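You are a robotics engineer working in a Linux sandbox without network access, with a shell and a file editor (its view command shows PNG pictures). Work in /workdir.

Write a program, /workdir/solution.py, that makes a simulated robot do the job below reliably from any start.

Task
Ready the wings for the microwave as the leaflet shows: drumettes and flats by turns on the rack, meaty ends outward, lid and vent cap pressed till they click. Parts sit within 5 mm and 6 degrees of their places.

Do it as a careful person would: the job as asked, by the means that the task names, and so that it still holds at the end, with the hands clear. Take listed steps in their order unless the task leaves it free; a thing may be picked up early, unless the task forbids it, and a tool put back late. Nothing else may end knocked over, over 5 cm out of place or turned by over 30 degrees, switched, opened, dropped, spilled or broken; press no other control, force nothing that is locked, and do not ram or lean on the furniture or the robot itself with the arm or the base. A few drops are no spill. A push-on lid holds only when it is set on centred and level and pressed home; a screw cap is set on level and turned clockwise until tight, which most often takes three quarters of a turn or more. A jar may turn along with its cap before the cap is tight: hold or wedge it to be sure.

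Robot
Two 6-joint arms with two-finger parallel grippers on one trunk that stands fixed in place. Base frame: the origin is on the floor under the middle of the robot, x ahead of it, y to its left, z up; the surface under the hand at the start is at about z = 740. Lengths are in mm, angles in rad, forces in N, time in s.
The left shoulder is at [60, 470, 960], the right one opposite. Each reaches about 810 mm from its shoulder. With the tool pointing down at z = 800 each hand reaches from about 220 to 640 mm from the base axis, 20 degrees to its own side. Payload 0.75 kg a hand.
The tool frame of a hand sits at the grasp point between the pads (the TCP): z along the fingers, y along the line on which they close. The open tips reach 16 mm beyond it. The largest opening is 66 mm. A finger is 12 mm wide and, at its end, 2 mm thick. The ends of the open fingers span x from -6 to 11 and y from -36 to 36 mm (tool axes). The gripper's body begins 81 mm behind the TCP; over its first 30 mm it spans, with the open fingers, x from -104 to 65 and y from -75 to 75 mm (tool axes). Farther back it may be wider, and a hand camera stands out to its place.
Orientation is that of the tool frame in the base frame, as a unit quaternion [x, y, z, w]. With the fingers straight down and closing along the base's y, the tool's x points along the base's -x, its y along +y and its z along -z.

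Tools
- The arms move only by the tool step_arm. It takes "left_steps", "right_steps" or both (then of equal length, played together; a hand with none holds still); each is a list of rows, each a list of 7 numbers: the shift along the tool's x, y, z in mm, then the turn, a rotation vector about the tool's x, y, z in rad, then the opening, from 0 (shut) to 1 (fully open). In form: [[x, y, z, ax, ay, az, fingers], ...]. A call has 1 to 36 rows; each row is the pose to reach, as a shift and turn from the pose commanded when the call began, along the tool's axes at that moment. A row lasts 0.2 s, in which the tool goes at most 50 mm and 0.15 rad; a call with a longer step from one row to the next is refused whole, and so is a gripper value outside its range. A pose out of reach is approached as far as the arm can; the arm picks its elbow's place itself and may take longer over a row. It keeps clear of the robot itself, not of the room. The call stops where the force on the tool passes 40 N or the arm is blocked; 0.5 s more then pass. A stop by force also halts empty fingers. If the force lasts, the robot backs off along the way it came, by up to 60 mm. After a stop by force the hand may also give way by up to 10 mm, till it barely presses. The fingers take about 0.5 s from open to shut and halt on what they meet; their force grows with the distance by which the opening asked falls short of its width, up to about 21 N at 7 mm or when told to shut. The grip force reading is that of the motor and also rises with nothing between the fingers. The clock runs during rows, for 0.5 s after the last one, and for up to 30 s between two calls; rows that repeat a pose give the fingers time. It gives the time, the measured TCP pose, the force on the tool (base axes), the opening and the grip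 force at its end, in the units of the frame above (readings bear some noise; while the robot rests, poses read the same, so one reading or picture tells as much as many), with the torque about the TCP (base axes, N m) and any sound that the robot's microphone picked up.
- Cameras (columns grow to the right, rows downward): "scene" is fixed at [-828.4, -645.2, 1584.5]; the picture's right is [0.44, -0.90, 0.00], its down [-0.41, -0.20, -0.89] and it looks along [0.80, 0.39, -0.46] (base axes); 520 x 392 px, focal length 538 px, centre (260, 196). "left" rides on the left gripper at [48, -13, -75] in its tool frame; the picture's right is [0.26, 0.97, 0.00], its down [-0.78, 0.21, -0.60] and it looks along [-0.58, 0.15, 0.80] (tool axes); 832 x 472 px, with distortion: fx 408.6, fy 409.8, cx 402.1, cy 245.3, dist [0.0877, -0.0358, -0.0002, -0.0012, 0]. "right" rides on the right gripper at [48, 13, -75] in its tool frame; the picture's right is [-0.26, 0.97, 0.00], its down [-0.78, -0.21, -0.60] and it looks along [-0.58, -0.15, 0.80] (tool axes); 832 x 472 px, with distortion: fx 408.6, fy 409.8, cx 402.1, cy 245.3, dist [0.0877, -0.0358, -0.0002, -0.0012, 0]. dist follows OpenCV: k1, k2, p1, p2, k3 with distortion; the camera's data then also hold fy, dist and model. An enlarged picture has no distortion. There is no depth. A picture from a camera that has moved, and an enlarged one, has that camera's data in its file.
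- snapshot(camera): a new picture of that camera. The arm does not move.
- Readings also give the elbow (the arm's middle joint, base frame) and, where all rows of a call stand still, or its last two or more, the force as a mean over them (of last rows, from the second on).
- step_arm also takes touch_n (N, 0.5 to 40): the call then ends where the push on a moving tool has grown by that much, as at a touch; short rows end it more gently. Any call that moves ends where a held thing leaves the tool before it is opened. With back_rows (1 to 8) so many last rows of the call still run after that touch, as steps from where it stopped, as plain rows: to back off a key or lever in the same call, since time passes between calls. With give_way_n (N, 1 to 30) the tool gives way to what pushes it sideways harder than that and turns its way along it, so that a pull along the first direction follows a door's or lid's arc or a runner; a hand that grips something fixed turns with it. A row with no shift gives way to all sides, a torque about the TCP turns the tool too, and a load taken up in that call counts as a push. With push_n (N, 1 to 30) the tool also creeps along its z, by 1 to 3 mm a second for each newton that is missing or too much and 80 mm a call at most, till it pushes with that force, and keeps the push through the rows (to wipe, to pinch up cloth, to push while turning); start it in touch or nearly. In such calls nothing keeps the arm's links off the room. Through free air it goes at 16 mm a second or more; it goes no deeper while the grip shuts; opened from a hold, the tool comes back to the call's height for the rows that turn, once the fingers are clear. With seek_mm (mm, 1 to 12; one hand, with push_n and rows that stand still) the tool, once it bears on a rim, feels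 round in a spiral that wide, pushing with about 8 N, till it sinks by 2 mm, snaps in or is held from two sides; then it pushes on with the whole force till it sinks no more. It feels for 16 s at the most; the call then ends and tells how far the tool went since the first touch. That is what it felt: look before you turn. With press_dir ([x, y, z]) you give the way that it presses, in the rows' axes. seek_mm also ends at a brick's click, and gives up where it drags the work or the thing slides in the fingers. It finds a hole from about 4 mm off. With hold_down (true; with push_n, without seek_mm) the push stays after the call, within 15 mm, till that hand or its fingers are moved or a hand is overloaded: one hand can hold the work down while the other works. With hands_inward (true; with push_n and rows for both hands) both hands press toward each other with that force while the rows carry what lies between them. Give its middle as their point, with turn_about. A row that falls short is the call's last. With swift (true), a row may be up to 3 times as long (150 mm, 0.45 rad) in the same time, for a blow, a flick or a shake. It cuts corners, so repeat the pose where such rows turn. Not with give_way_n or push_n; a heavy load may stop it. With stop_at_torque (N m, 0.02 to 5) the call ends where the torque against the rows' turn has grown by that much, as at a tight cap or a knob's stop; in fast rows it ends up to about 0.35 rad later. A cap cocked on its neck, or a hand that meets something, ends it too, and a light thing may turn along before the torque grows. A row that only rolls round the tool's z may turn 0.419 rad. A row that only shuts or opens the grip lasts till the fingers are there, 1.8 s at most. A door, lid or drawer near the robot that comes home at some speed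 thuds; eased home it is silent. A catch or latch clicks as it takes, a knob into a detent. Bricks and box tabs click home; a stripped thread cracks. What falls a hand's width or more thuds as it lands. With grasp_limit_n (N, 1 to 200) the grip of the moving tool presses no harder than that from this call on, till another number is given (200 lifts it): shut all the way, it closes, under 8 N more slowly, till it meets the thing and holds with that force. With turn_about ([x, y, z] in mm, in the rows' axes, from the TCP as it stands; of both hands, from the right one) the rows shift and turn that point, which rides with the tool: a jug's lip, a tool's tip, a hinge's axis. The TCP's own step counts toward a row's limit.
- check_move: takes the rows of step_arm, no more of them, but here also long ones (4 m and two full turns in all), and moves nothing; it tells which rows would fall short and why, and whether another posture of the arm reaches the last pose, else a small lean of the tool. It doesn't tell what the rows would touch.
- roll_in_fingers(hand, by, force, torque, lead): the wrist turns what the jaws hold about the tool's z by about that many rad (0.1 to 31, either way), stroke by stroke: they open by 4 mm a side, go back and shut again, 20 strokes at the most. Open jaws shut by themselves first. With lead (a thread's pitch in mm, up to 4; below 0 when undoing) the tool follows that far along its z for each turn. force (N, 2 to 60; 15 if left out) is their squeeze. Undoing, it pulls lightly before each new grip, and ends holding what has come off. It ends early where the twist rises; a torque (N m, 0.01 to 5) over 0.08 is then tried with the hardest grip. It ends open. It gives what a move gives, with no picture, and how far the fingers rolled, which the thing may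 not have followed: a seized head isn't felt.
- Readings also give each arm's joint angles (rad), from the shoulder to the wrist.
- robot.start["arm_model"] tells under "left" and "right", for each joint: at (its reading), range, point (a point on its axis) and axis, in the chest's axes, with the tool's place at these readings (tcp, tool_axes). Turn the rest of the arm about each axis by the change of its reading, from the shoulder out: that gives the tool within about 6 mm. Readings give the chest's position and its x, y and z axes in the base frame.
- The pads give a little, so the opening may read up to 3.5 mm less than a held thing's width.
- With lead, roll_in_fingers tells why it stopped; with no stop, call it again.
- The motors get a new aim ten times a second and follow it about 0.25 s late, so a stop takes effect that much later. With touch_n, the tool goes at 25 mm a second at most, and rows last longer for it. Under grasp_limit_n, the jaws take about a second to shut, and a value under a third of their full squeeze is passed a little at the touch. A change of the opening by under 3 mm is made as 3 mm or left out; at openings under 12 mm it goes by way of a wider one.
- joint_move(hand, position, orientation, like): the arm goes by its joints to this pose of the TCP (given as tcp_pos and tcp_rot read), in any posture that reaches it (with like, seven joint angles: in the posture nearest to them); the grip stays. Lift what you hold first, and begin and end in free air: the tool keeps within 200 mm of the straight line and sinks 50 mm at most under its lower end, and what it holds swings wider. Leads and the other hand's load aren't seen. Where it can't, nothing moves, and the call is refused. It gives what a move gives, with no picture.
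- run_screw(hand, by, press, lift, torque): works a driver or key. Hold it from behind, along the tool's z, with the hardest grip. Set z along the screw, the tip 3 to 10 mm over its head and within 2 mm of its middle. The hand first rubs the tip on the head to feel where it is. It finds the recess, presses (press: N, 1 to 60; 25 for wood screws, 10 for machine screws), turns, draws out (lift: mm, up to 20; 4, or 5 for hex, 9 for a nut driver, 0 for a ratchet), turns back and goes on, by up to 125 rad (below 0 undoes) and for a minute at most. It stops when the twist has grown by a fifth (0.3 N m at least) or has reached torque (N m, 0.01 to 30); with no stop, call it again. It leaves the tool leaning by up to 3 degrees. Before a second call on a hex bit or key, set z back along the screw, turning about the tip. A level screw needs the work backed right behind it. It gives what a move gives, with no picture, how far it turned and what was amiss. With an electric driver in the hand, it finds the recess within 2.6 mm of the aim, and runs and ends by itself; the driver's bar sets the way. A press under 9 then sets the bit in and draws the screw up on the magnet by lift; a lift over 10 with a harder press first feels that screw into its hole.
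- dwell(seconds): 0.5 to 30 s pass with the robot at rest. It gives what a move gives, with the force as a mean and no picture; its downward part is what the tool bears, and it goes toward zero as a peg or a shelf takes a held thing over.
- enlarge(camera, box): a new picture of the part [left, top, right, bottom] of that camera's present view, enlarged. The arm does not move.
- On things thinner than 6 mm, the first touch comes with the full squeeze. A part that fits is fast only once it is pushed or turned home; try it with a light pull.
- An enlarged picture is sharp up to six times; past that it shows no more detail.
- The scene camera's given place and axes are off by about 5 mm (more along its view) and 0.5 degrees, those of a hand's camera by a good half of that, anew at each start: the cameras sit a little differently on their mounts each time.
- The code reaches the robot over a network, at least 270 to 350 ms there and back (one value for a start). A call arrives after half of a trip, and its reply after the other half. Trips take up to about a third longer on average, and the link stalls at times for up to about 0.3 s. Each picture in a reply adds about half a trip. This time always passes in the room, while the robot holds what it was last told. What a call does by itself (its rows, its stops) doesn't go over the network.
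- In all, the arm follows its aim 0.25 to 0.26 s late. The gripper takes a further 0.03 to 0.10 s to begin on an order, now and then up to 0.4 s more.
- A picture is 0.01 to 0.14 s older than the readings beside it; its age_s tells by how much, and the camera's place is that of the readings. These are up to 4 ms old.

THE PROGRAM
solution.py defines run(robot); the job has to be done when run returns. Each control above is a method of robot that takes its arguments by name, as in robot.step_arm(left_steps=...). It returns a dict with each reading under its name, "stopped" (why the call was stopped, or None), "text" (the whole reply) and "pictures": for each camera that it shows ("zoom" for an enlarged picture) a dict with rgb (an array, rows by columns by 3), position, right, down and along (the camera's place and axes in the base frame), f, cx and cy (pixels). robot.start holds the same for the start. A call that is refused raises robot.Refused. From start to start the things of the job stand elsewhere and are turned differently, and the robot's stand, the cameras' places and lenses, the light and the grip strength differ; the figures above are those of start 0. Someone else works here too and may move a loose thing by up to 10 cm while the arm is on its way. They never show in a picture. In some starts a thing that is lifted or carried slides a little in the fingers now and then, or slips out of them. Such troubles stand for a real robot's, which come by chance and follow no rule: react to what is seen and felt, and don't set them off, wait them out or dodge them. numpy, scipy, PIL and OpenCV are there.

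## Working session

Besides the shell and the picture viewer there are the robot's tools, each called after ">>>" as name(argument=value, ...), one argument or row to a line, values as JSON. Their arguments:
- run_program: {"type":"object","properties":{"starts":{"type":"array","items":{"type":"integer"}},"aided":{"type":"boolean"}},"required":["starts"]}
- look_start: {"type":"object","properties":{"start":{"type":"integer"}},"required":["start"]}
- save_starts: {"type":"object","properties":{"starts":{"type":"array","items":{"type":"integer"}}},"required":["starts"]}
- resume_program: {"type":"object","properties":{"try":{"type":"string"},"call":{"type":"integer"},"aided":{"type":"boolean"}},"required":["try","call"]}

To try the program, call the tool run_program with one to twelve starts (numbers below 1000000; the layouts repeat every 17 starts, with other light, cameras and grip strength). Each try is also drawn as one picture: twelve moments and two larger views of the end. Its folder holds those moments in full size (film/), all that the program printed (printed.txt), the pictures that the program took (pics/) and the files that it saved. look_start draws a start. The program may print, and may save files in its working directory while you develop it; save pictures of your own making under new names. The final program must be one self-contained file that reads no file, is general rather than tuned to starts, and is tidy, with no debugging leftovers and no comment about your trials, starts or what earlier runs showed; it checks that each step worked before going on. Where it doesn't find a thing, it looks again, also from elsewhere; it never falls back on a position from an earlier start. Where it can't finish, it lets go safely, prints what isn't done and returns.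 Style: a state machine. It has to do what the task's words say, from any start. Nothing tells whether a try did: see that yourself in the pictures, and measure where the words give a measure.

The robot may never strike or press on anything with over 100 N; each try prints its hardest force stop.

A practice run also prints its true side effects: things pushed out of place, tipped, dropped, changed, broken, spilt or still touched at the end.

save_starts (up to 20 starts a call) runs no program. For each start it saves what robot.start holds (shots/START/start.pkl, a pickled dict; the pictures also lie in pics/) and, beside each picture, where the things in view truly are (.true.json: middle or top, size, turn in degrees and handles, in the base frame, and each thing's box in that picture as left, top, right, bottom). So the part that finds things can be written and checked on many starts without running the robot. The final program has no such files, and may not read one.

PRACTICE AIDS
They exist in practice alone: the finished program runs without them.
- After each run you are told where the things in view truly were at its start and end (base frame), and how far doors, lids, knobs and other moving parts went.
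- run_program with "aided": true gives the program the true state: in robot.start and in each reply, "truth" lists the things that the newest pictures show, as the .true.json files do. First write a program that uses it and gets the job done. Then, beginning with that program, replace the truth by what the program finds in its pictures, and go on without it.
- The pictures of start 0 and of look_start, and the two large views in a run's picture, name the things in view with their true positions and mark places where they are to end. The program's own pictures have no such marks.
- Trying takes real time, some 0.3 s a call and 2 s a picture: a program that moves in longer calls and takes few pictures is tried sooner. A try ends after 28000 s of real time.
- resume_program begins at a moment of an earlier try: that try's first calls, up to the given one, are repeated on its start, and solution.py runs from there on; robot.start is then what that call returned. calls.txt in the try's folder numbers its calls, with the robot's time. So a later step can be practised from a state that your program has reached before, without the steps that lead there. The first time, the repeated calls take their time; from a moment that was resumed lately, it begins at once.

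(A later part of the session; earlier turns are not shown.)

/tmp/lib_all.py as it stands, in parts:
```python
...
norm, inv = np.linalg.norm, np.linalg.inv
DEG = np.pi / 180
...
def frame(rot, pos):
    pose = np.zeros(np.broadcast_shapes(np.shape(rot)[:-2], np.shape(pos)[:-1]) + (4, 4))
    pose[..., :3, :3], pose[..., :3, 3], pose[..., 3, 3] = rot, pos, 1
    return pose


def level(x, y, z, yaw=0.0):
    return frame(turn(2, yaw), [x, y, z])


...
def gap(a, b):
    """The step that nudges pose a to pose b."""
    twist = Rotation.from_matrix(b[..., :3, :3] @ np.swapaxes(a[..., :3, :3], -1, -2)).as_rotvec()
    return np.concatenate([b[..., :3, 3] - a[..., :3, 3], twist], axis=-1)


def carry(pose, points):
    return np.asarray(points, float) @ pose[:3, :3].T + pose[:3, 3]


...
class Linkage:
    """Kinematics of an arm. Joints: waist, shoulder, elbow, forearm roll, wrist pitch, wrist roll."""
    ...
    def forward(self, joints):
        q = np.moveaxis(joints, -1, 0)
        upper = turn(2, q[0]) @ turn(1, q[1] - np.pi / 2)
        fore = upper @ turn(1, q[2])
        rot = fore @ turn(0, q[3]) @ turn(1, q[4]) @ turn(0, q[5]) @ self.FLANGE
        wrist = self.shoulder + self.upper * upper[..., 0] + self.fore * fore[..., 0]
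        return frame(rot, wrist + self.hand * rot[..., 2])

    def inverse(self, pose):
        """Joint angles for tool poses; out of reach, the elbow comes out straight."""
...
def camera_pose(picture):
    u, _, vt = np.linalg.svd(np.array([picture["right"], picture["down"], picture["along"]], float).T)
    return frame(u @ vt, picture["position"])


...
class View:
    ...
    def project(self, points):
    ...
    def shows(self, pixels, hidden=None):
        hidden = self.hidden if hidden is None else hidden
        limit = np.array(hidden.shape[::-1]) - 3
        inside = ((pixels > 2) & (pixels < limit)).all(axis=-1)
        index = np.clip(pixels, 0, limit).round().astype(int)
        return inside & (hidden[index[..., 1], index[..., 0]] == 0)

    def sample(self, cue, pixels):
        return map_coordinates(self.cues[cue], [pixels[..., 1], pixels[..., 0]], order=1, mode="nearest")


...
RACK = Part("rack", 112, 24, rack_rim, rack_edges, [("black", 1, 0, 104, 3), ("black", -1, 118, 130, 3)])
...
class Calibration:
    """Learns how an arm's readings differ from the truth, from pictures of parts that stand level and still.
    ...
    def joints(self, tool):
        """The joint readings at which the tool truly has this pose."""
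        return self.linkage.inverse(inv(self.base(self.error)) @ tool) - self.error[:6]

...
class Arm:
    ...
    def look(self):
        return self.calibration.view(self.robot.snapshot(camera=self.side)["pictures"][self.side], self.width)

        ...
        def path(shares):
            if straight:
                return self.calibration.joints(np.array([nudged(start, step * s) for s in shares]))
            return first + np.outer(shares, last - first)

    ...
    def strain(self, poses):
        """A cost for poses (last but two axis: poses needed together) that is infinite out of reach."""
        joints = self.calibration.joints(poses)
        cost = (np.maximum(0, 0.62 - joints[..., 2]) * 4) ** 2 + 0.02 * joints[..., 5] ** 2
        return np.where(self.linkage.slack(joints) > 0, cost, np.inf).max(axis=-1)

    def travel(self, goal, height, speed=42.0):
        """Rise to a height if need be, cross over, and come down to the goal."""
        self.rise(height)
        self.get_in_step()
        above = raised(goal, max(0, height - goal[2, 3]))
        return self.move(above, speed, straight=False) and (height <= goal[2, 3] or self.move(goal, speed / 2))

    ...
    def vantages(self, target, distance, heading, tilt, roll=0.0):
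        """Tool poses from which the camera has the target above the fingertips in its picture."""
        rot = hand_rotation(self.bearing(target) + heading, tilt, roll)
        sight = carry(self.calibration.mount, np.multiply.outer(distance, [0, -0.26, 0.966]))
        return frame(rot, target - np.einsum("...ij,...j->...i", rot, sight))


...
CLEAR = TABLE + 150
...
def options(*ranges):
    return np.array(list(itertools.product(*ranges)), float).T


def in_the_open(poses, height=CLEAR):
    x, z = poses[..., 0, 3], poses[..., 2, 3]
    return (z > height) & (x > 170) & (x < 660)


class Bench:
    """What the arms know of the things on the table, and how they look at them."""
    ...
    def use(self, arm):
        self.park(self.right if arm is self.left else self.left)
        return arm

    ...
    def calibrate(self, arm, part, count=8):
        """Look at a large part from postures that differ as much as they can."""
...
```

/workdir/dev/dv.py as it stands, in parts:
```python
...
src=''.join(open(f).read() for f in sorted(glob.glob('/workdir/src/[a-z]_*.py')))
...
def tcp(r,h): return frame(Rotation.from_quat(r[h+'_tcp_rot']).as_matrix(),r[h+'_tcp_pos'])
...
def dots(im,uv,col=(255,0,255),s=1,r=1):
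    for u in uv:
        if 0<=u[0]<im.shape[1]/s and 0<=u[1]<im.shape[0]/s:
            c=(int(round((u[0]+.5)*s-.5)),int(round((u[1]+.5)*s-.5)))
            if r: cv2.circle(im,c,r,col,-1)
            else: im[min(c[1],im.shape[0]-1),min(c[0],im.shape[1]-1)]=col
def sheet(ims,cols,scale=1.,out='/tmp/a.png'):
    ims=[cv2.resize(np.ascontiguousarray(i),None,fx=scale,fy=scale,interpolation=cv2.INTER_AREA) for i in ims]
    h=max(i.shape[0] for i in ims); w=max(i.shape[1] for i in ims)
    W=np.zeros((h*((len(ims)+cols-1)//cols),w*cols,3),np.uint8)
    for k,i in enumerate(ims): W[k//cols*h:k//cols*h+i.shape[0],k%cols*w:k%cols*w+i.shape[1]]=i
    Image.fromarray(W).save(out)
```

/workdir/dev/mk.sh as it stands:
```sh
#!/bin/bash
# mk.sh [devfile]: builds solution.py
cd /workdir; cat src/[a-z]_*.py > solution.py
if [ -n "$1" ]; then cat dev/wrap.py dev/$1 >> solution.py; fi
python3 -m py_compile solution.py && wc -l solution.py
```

```bash
cd /workdir; cat > /tmp/k.py <<'E'
exec(open('/workdir/dev/dv.py').read())
for run in ('015_start7',):
  L=pickle.load(open(f'/workdir/runs/{run}/log.pkl','rb')); st=L[0][2]
  for h in ('left','right'):
    lk=Linkage(st,h); cmd=None; X=[];Y=[];Z=[];FF=[];JJ=[]
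    for n,k,r in L[1:]:
        if n=='joint_move' and k['hand']==h: cmd=frame(Rotation.from_quat(k['orientation']).as_matrix(),k['position'])
        elif n=='step_arm' and h+'_steps' in k:
            if 'push_n' in k or r['stopped']: cmd=None
            if cmd is None: continue
            row=k[h+'_steps'][-1]; cmd=cmd@frame(Rotation.from_rotvec(row[3:6]).as_matrix(),row[:3])
            q=lk.inverse(tcp(r,h)); J=np.array([gap(lk.forward(q),lk.forward(q+1e-5*e))/1e-5 for e in np.eye(6)]); J[:,:3]/=1000
            X.append(lk.inverse(cmd)-q); Y.append(J[:,:3]@r[h+'_contact_force']); Z.append(J[:,3:]@r[h+'_ft_torque']); FF.append(np.r_[r[h+'_contact_force'],r[h+'_ft_torque']]); JJ.append(J)
    X,Y,Z,FF,JJ=map(np.array,(X,Y,Z,FF,JJ))
    print(run,h,len(X))
    for j in range(6):
        A=np.c_[Y[:,j],Z[:,j],np.ones(len(X))]; c=np.linalg.lstsq(A,X[:,j]*1000,rcond=None)[0]; print('  j',j,c,'res %.2f of %.2f'%(np.std(A@c-X[:,j]*1000),np.std(X[:,j]*1000)), 'Y',Y[:,j].std().round(2),'Z',Z[:,j].std().round(2))
    print(np.c_[X*1000,FF][:14])
E
python3 /tmp/k.py
```

```text
015_start7 left 34
  j 0 [-4.12 -1.02 -0.84] res 3.86 of 4.73 Y 0.67 Z 0.1
  j 1 [ -3.07 -21.19 -20.83] res 12.49 of 13.51 Y 2.11 Z 0.13
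  j 2 [ -1.84  20.28 -12.13] res 7.13 of 10.05 Y 2.89 Z 0.13
  j 3 [-11.94 -18.1   -0.87] res 4.62 of 5.04 Y 0.13 Z 0.07
  j 4 [ -0.84 -23.95  -0.32] res 4.81 of 5.58 Y 2.21 Z 0.13
  j 5 [  0.   -35.58   0.91] res 4.91 of 6.00 Y 0.0 Z 0.1
[[  5.36  -8.62 -16.15  -0.84   0.74   5.06 -12.5    7.    -8.6   -0.09  -0.06   0.09]
 [  5.09  -8.38  -2.9    0.86  -2.97  -4.24   0.5   -1.     2.9    0.12   0.07  -0.12]
 [  6.24 -12.06 -12.64 -12.22  -4.29   7.31 -15.6   -2.2   -0.8    0.07  -0.04   0.12]
 [ -2.4  -14.66 -11.7    0.84  -4.54  -5.11 -15.3    7.7   -0.8   -0.02   0.12  -0.1 ]
 [ -5.5  -12.01 -16.55   6.02   3.77  -5.38  -5.8    7.2   -0.1    0.04  -0.04  -0.12]
 [  5.44 -34.8   -1.55  -7.75  -2.34  15.09  10.5   -6.9   -1.3    0.06   0.08   0.05]
 [  1.78 -27.01  -1.01  11.46  -8.17  -6.52   7.9   -2.2   -1.1   -0.06   0.16   0.04]
 [ -5.81  -5.01 -20.03   3.76  -1.08  -6.92  -4.8    5.7   -0.9   -0.1   -0.05  -0.15]
 [  5.84 -10.96 -17.51  -7.08  -0.56  -5.34 -19.4    4.2   -3.6    0.09  -0.17  -0.03]
 [ -5.86 -36.05 -10.46   6.41   6.56   4.76  18.6   -9.9    3.4   -0.1    0.02   0.11]
 [ -3.95 -33.58 -13.23   2.8    5.78   8.2   14.4  -10.4    2.2   -0.17  -0.06   0.03]
 [  4.79 -35.68  -1.78  -4.22  -4.44   4.39  13.2   -5.2    3.5    0.09   0.09   0.1 ]
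 [ -2.9  -33.82   0.89 -10.66  -6.95   0.89  11.2   -3.9   -1.     0.18   0.07  -0.15]
 [ -7.   -30.36   0.98   6.16  -6.81 -17.43   8.9   -4.2   -1.8    0.11  -0.01  -0.11]]
015_start7 right 88
  j 0 [-6.86  3.68 -0.12] res 3.84 of 5.25 Y 0.49 Z 0.08
  j 1 [ -5.06 -16.81 -15.44] res 9.97 of 11.70 Y 1.5 Z 0.11
  j 2 [-2.9  20.6  -8.96] res 5.14 of 9.72 Y 2.27 Z 0.11
  j 3 [-0.51 -3.37 -0.38] res 3.60 of 3.61 Y 0.18 Z 0.05
  j 4 [  0.17 -22.65  -0.18] res 4.23 of 5.04 Y 1.45 Z 0.12
  j 5 [  0.   -49.65   1.17] res 4.79 of 6.21 Y 0.0 Z 0.08
[[ -2.94 -17.61  -0.32  -0.56  -2.27  -2.54   6.4    2.8    2.4   -0.07   0.11  -0.11]
 [  4.76  -0.9  -28.48   0.85   8.23 -10.43 -11.1   -8.6   -7.2    0.09  -0.07  -0.08]
 [  3.17 -35.38   3.59   4.82  -5.07   3.61   8.9   11.4    3.9   -0.08   0.04   0.07]
 [ -4.72 -16.26  -3.03   1.45  -3.16  -0.11   6.6    2.3    0.3    0.04   0.14   0.03]
 [  5.51  -1.13 -21.73  -1.99   4.82   9.47  -3.7   -5.3   -0.8    0.     0.02   0.11]
 [  8.99  -3.16 -17.46  -8.5    2.76  11.14   1.7   -7.4   -1.1    0.03   0.05   0.12]
 [ -2.6   -3.51 -20.17  -3.64   6.07  -2.06  -4.    -7.4   -1.2    0.1   -0.07  -0.03]
 [ -1.92  -8.21 -19.93   4.11   3.02  -7.2  -11.    -6.2   -2.    -0.03  -0.13  -0.11]
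 [ -5.38  -9.62 -17.76   4.55   2.95  -7.36 -16.3   -4.3   -3.5   -0.11  -0.1   -0.13]
 [  4.05 -28.88  -0.79   0.15  -1.84  10.56   8.5    5.3    1.3   -0.01   0.07   0.1 ]
 [  6.37 -18.81   1.53   1.16  -8.03   6.25   6.1    4.5   -0.2   -0.11   0.1    0.05]
 [  4.    -5.83 -20.61  -4.02   3.57   9.19  -3.3   -9.2   -0.5    0.11   0.04   0.1 ]
 [  7.71  -9.13 -19.47  -7.14   4.32   6.24  -4.   -16.6   -0.9    0.12   0.04   0.12]
 [ -6.47 -31.39   3.77  13.18  -6.51 -11.01   8.1    6.7   -1.3   -0.08   0.11   0.01]]
```

```bash
cd /workdir; df -h . | tail -1; cat > dev/wrap.py <<'E'


# ======== dev only
import pickle as _pk, time as _tm, traceback as _tb
np.set_printoptions(precision=2, suppress=True, linewidth=170)
class Logged:
    def __init__(s, robot):
        s._r=robot; s.start=robot.start; s.Refused=robot.Refused; s.log=[('start',None,s._strip(robot.start))]; s.truth={}; s.looks=[]; s.seen=[]
        s._truth(robot.start)
    def _strip(s,r):
        d={k:v for k,v in r.items() if k!='pictures'}
        d['pictures']={c:{k:v for k,v in p.items() if k!='rgb'} for c,p in r.get('pictures',{}).items()}
        return d
    def _truth(s,r):
        if r.get('truth') is not None: s.seen=r['truth']; s.truth.update({t['name']:t for t in r['truth']})
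    def __getattr__(s,name):
        def call(**k):
            try: r=getattr(s._r,name)(**k)
            except s.Refused as e:
                s.log.append((name,k,{'refused':str(e),'pictures':{}})); raise
            s.log.append((name,k,s._strip(r))); s._truth(r); return r
        return call
    def save(s): _pk.dump((s.log,s.looks),open('log.pkl','wb'))
def odd(reply):
    return [x for x in reply['text'].split('\n') if not x.startswith(('left_','right_','clock','chest','left joints','right joints','head '))]
NAMES={'dish':'round baking dish','rack':'crisping rack','pot':'sauce pot','lid':'sauce pot lid','cap':'vent cap','cover':'splash cover','drumette':'barbecue drumette','flat':'honey wing flat'}
UN=np.repeat([DEG,1,DEG,1,DEG],[6,3,3,1,2])
def spy(cls,name,fn):
    f=getattr(cls,name)
    def g(*a,**k):
        r=f(*a,**k); fn(r,*a,**k); return r
    setattr(cls,name,g)
def tru(r,part,near=None):
    ts=[t for t in r.seen if t['name']==NAMES[part.name]] or ([r.truth[NAMES[part.name]]] if NAMES[part.name] in r.truth and near is None else [])
    if not ts: return None
    t=ts[0] if near is None else min(ts,key=lambda t:norm(np.array(t['centre'][:2])-near[:2]))
    return np.array([*t['centre'][:2],t['foot_top_z'][0],t['yaw'],t['tilt']])
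def watch(r):
    def rec(v,arm): r.looks.append(dict(call=len(r.log)-1,side=arm.side,error=arm.calibration.error.copy(),doubt=arm.calibration.doubt.copy(),width=arm.width)); v.n=len(r.looks)-1
    spy(Arm,'look',rec)
E
cat >> dev/dv.py <<'E'
class Run:
    """pictures of a logged run"""
    def __init__(s,run):
        s.dir=glob.glob('/workdir/runs/'+run+'*')[0] if not os.path.isdir('/workdir/runs/'+run) else '/workdir/runs/'+run
        s.log,s.looks=pickle.load(open(s.dir+'/log.pkl','rb')); s.start=s.log[0][2]
        s.files=[f for f in sorted(glob.glob(s.dir+'/pics/*.png'),key=lambda f:int(os.path.basename(f).split('_')[0])) if not os.path.basename(f).startswith('000')]
        s.cal={}
        for h in ('left','right'):
            s.cal[h]=Calibration(Linkage(s.start,h),inv(tcp(s.start,h))@camera_pose(s.start['pictures'][h]))
    def __len__(s): return len(s.looks)
    def view(s,i,final=False):
        l=s.looks[i]; h=l['side']; c=s.cal[h]; src=[x for x in s.looks if x['side']==h][-1] if final else l
        c.error,c.doubt=src['error'],src['doubt']; r=s.log[l['call']][2]
        p=dict(r['pictures'][h]); p['rgb']=np.array(Image.open(s.files[i]).convert('RGB'))
        v=c.view(p,l['width']); v.truth=r.get('truth'); v.side=h; v.call=l['call']; v.width=l['width']; return v
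E
cat > dev/w1.py <<'E'
def run(robot):
    r=Logged(robot); watch(r); B=Bench(r); L,R=B.left,B.right
    try:
        B.calibrate(B.use(L),RACK); B.calibrate(L,RACK,4); print(L.calibration.error/UN,np.sqrt(np.diag(L.calibration.doubt))/UN)
        pan=np.array(r.truth['wing pan']['centre']); print('first',len(r.looks))
        rng=np.random.default_rng(1); tried=[L.joints]
        D,H,T,Ro=options((170,210,260),np.arange(-2.6,2.61,.2),np.arange(-.5,.61,.1),(-.4,-.2,0,.2,.4))
        for k in range(26):
            c=pan+[rng.uniform(-50,50),rng.uniform(-90,90),15]
            P=L.vantages(c,D,H,T,Ro); P=P[np.isfinite(L.strain(P[:,None]))&in_the_open(P,830)]
            apart=norm((L.calibration.joints(P)[:,None]-tried)*[2,1,1,1,1,.7],axis=-1).min(axis=1)
            L.travel(P[np.argmax(apart)],CLEAR); tried.append(L.joints); L.look()
    except Exception: _tb.print_exc()
    finally: r.save()
E
dev/mk.sh w1.py
```

```text
/dev/vda        252G  2.4G   79G   3% /
735 solution.py
```

>>> run_program(
  starts=[9,7],
  aided=true,
)

```text
start 9: the program ran to its end; ended at 137 s after 50 calls; force stops 0; side effects: none; picture: runs/016_start9/film.png
truly, at the start (base frame, mm): round baking dish middle [440.0, 10.0, 755.0], turned -86.0 degrees; crisping rack middle [667.0, 307.0, 752.0], turned -76.0 degrees; barbecue drumette middle [309.0, 432.0, 762.0], turned 9.0 degrees; honey wing flat middle [407.0, 376.0, 760.0], turned 2.0 degrees; barbecue drumette middle [324.0, 241.0, 762.0], turned -177.0 degrees; honey wing flat middle [412.0, 312.0, 760.0], turned 7.0 degrees; barbecue drumette middle [313.0, 368.0, 762.0], turned -172.0 degrees; honey wing flat middle [402.0, 440.0, 760.0], turned 0.0 degrees; barbecue drumette middle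 [320.0, 304.0, 762.0], turned 10.0 degrees; honey wing flat middle [418.0, 248.0, 760.0], turned -179.0 degrees; sauce pot middle [303.0, -173.0, 764.0], turned 60.0 degrees; splash cover middle [555.0, -360.0, 787.0], turned 91.0 degrees; sauce pot lid middle [374.0, -291.0, 751.0], turned 169.0 degrees; vent cap middle [350.0, -439.0, 748.0], turned -100.0 degrees; wing pan middle [363.0, 340.0, 747.0], turned -85.0 degrees
truly, at the end (base frame, mm): round baking dish middle [440.0, 10.0, 755.0], turned -86.0 degrees; crisping rack middle [667.0, 307.0, 752.0], turned -76.0 degrees; barbecue drumette middle [309.0, 432.0, 762.0], turned 9.0 degrees; honey wing flat middle [407.0, 376.0, 760.0], turned 2.0 degrees; barbecue drumette middle [324.0, 241.0, 762.0], turned -177.0 degrees; honey wing flat middle [412.0, 312.0, 760.0], turned 7.0 degrees; barbecue drumette middle [313.0, 368.0, 762.0], turned -172.0 degrees; honey wing flat middle [402.0, 440.0, 760.0], turned 0.0 degrees; barbecue drumette middle [320.0, 304.0, 762.0], turned 10.0 degrees; honey wing flat middle [418.0, 248.0, 760.0], turned -179.0 degrees; sauce pot middle [303.0, -173.0, 764.0], turned 60.0 degrees; splash cover middle [555.0, -360.0, 787.0], turned 91.0 degrees; sauce pot lid middle [374.0, -291.0, 751.0], turned 169.0 degrees; vent cap middle [350.0, -439.0, 748.0], turned -100.0 degrees; wing pan middle [363.0, 340.0, 747.0], turned -85.0 degrees
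[ 0.02  0.01  0.13  3.86 -0.71 -3.35  1.2  -0.18  1.77  0.29  0.14 -0.03  0.51  0.4  -0.07] [1.   0.2  0.08 0.03 0.06 0.36 0.41 0.51 0.66 0.06 0.07 0.35 0.98 0.08 0.16]
first 15
Traceback (most recent call last):
  File "solution.py", line 733, in run
    L.travel(P[np.argmax(apart)],CLEAR); tried.append(L.joints); L.look()
    ~~~~~~~~^^^^^^^^^^^^^^^^^^^^^^^^^^^
  File "solution.py", line 570, in travel
    return self.move(above, speed, straight=False) and (height <= goal[2, 3] or self.move(goal, speed / 2))
                                                                                ~~~~~~~~~^^^^^^^^^^^^^^^^^
  File "solution.py", line 539, in move
    return all(self.run(self.linkage.forward(part)) for part in np.array_split(aims, 1 + len(aims) // 25))
  File "solution.py", line 539, in <genexpr>
    return all(self.run(self.linkage.forward(part)) for part in np.array_split(aims, 1 + len(aims) // 25))
               ~~~~~~~~^^^^^^^^^^^^^^^^^^^^^^^^^^^^
  File "solution.py", line 515, in run
    done = self.send(commands, **options)
  File "solution.py", line 491, in send
    self.take_in(self.robot.step_arm(**{self.side + "_steps": rows.round(6).tolist()}, **options))
                 ~~~~~~~~~~~~~~~~~~~^^^^^^^^^^^^^^^^^^^^^^^^^^^^^^^^^^^^^^^^^^^^^^^^^^^^^^^^^^^^^
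  File "solution.py", line 699, in call
    try: r=getattr(s._r,name)(**k)
           ~~~~~~~~~~~~~~~~~~^^^^^
Refused: row 8 steps farther than a row can; nothing moved

start 7: the program ran to its end; ended at 422 s after 144 calls; force stops 0; side effects: none; picture: runs/016_start7/film.png
truly, at the start (base frame, mm): round baking dish middle [406.0, -82.0, 755.0], turned 89.0 degrees; crisping rack middle [676.0, 185.0, 752.0], turned -81.0 degrees; barbecue drumette middle [298.0, 330.0, 762.0], turned 7.0 degrees; honey wing flat middle [394.0, 272.0, 760.0], turned 0.0 degrees; barbecue drumette middle [307.0, 139.0, 762.0], turned -179.0 degrees; honey wing flat middle [397.0, 208.0, 760.0], turned 5.0 degrees; barbecue drumette middle [300.0, 267.0, 762.0], turned -174.0 degrees; honey wing flat middle [391.0, 336.0, 760.0], turned -2.0 degrees; barbecue drumette middle [305.0, 202.0, 762.0], turned 8.0 degrees; honey wing flat middle [402.0, 144.0, 760.0], turned 179.0 degrees; sauce pot middle [283.0, -341.0, 764.0], turned -84.0 degrees; splash cover middle [568.0, -363.0, 787.0], turned -91.0 degrees; sauce pot lid middle [369.0, -341.0, 751.0], turned 59.0 degrees; vent cap middle [380.0, -440.0, 748.0], turned 57.0 degrees; wing pan middle [349.0, 237.0, 747.0], turned -87.0 degrees
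truly, at the end (base frame, mm): round baking dish middle [406.0, -82.0, 755.0], turned 89.0 degrees; crisping rack middle [676.0, 185.0, 752.0], turned -81.0 degrees; barbecue drumette middle [298.0, 330.0, 762.0], turned 7.0 degrees; honey wing flat middle [394.0, 272.0, 760.0], turned 0.0 degrees; barbecue drumette middle [307.0, 139.0, 762.0], turned -179.0 degrees; honey wing flat middle [397.0, 208.0, 760.0], turned 5.0 degrees; barbecue drumette middle [300.0, 267.0, 762.0], turned -174.0 degrees; honey wing flat middle [391.0, 336.0, 760.0], turned -2.0 degrees; barbecue drumette middle [305.0, 202.0, 762.0], turned 8.0 degrees; honey wing flat middle [402.0, 144.0, 760.0], turned 179.0 degrees; sauce pot middle [283.0, -341.0, 764.0], turned -84.0 degrees; splash cover middle [568.0, -363.0, 787.0], turned -91.0 degrees; sauce pot lid middle [369.0, -341.0, 751.0], turned 59.0 degrees; vent cap middle [380.0, -440.0, 748.0], turned 57.0 degrees; wing pan middle [349.0, 237.0, 747.0], turned -87.0 degrees
[ 0.   -0.47 -0.2   1.42  1.39  5.36  7.1  -1.28 -8.2  -0.27  0.02  0.03 -0.48  0.2   0.51] [1.   0.22 0.09 0.03 0.07 0.37 0.43 0.56 0.66 0.06 0.07 0.35 1.05 0.11 0.16]
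first 15
```

```bash
cd /workdir; cat > /tmp/z.py <<'E'
exec(open('/workdir/dev/dv.py').read())
R=Run('016_start7'); print(len(R),len(R.files)); ims=[]
for i in range(15,len(R)):
    v=R.view(i,True); im=v.rgb.copy(); im[(cv2.morphologyEx(v.hidden,cv2.MORPH_GRADIENT,np.ones((3,3)))>0)]=(255,0,255)
    dots(im,v.project(np.array([t['centre'] for t in v.truth])),(0,255,255),1,4); ims.append(im)
sheet(ims[:20],4,.58)
E
python3 /tmp/z.py
```

```text
41 41
```

View /tmp/a.png

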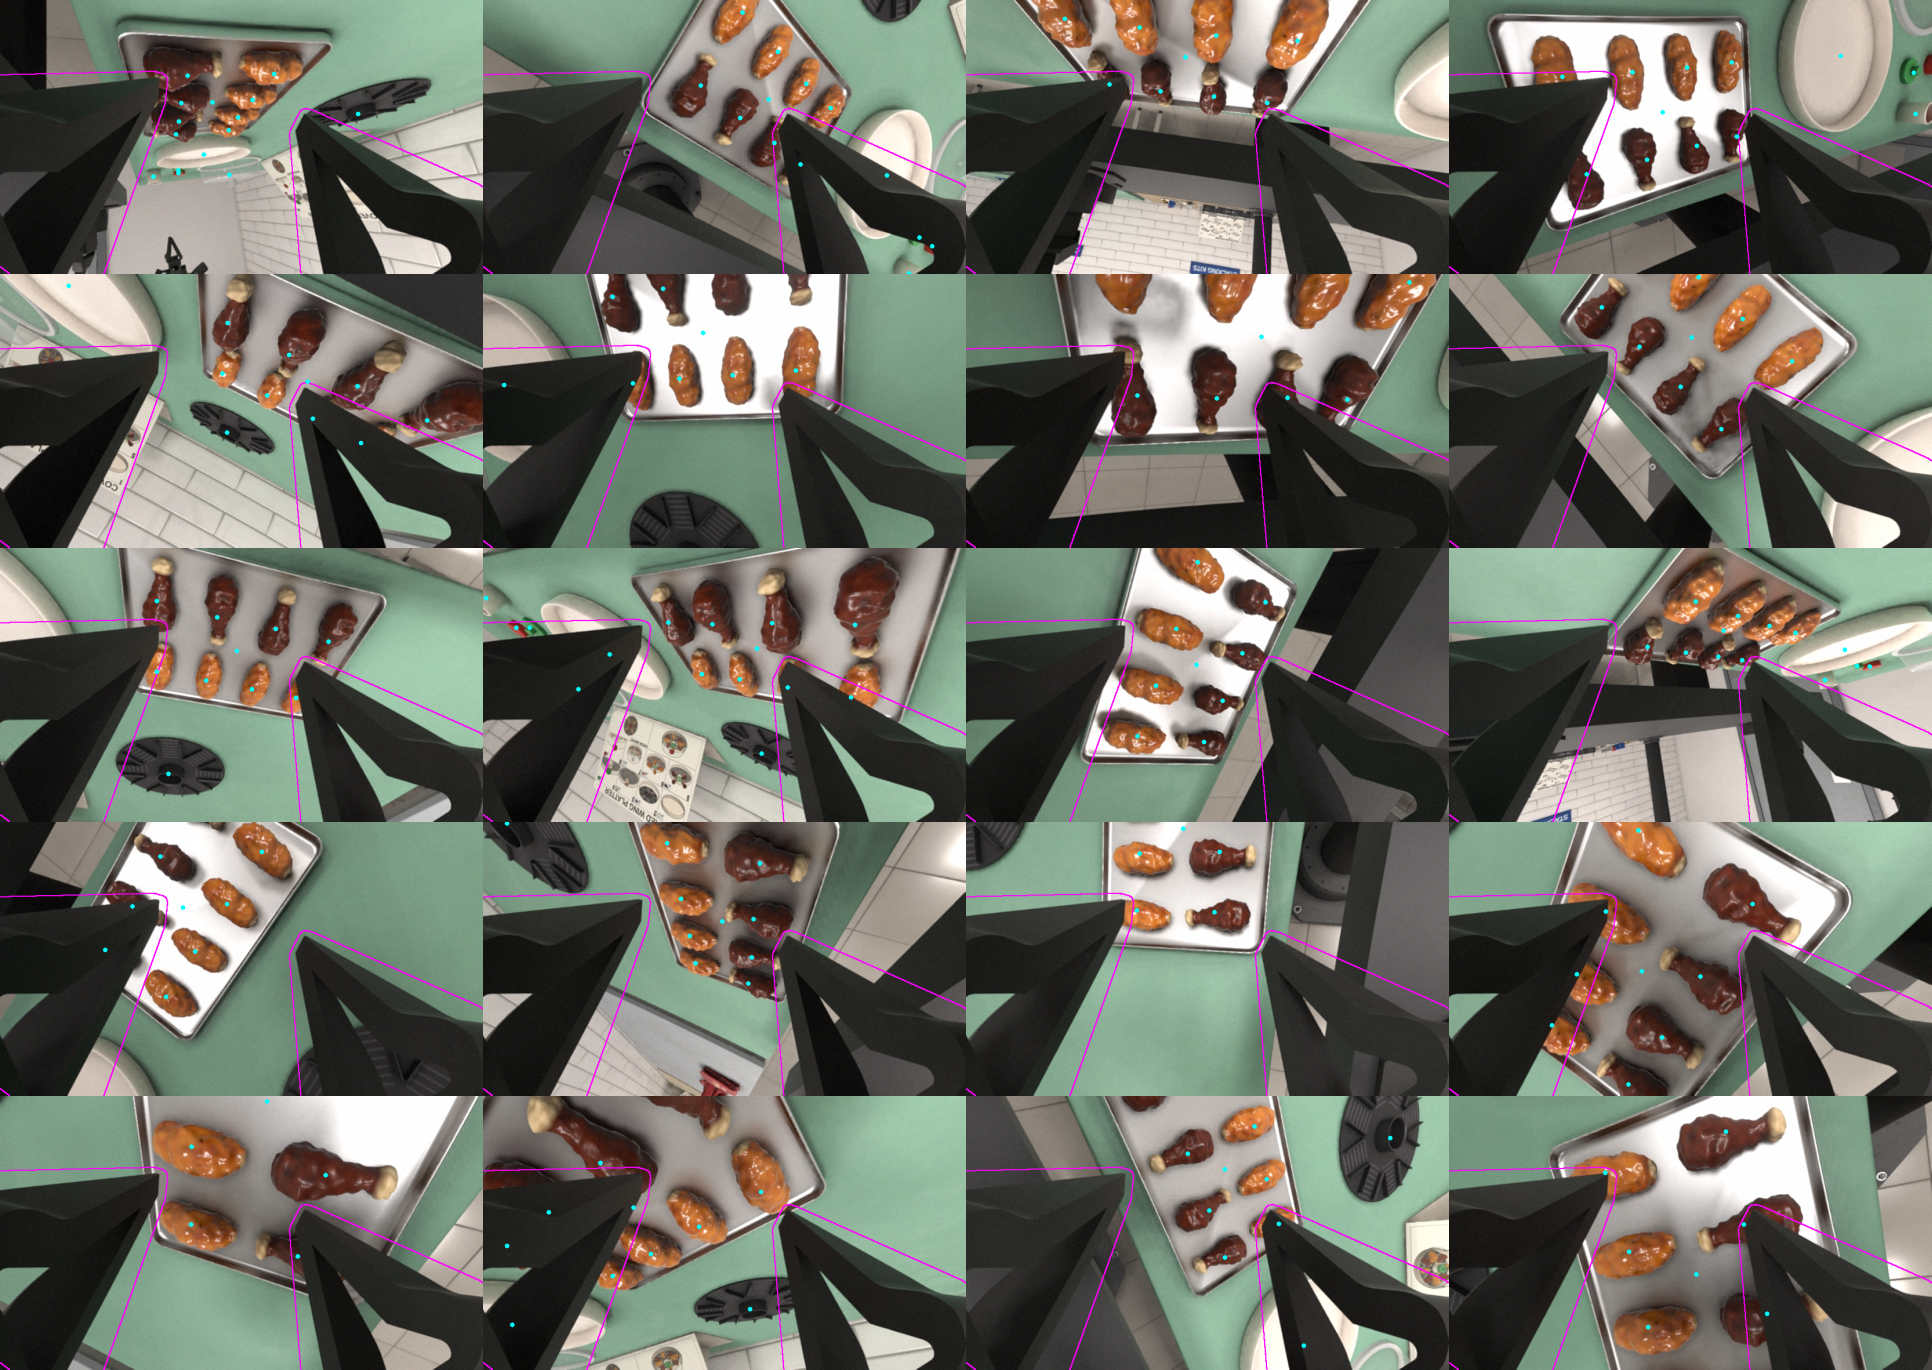

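```bash
cd /workdir; cat > dev/w2.py <<'E'
exec(open('/workdir/dev/dv.py').read())
R=Run('016_start7'); V=[R.view(i,True) for i in range(15,len(R))]
W=[t for t in R.start['truth'] if 'drum' in t['name'] or 'flat' in t['name']]
print(len(W))
xs=np.arange(-42,42.1,1.);ys=np.arange(-24,24.1,1.);zs=np.arange(-3,41.1,1.)
G=np.stack(np.meshgrid(xs,ys,zs,indexing='ij'),-1); ims=[]
for kind in ('drum','flat'):
    out=np.zeros(G.shape[:3]); n=np.zeros(G.shape[:3])
    for t in W:
        if kind not in t['name']: continue
        P=level(t['centre'][0]+.3,t['centre'][1]+5,744,t['yaw']*DEG)
        for v in V:
            px=v.project(carry(P,G)); ok=v.shows(px); w=v.sample('warm',px)
            out+=ok*(w<22); n+=ok
    occ=out/np.maximum(n,1)<.1; np.save('/tmp/occ_'+kind,occ)
    I=np.argwhere(occ); print(kind,G[tuple(I.min(0))],G[tuple(I.max(0))])
    ims+=[np.repeat((occ.sum(a).T[::-1]*6).clip(0,255).astype(np.uint8)[...,None],3,2) for a in (2,1)]
    ims.append(np.repeat(np.hstack([occ[k].T[::-1]*255 for k in (10,42,74)]).astype(np.uint8)[...,None],3,2))
sheet(ims,3,4)
E
python3 dev/w2.py
```

```text
8
drum [-34. -14.  -3.] [34. 14. 34.]
flat [-37. -16.  -3.] [35. 15. 33.]
```

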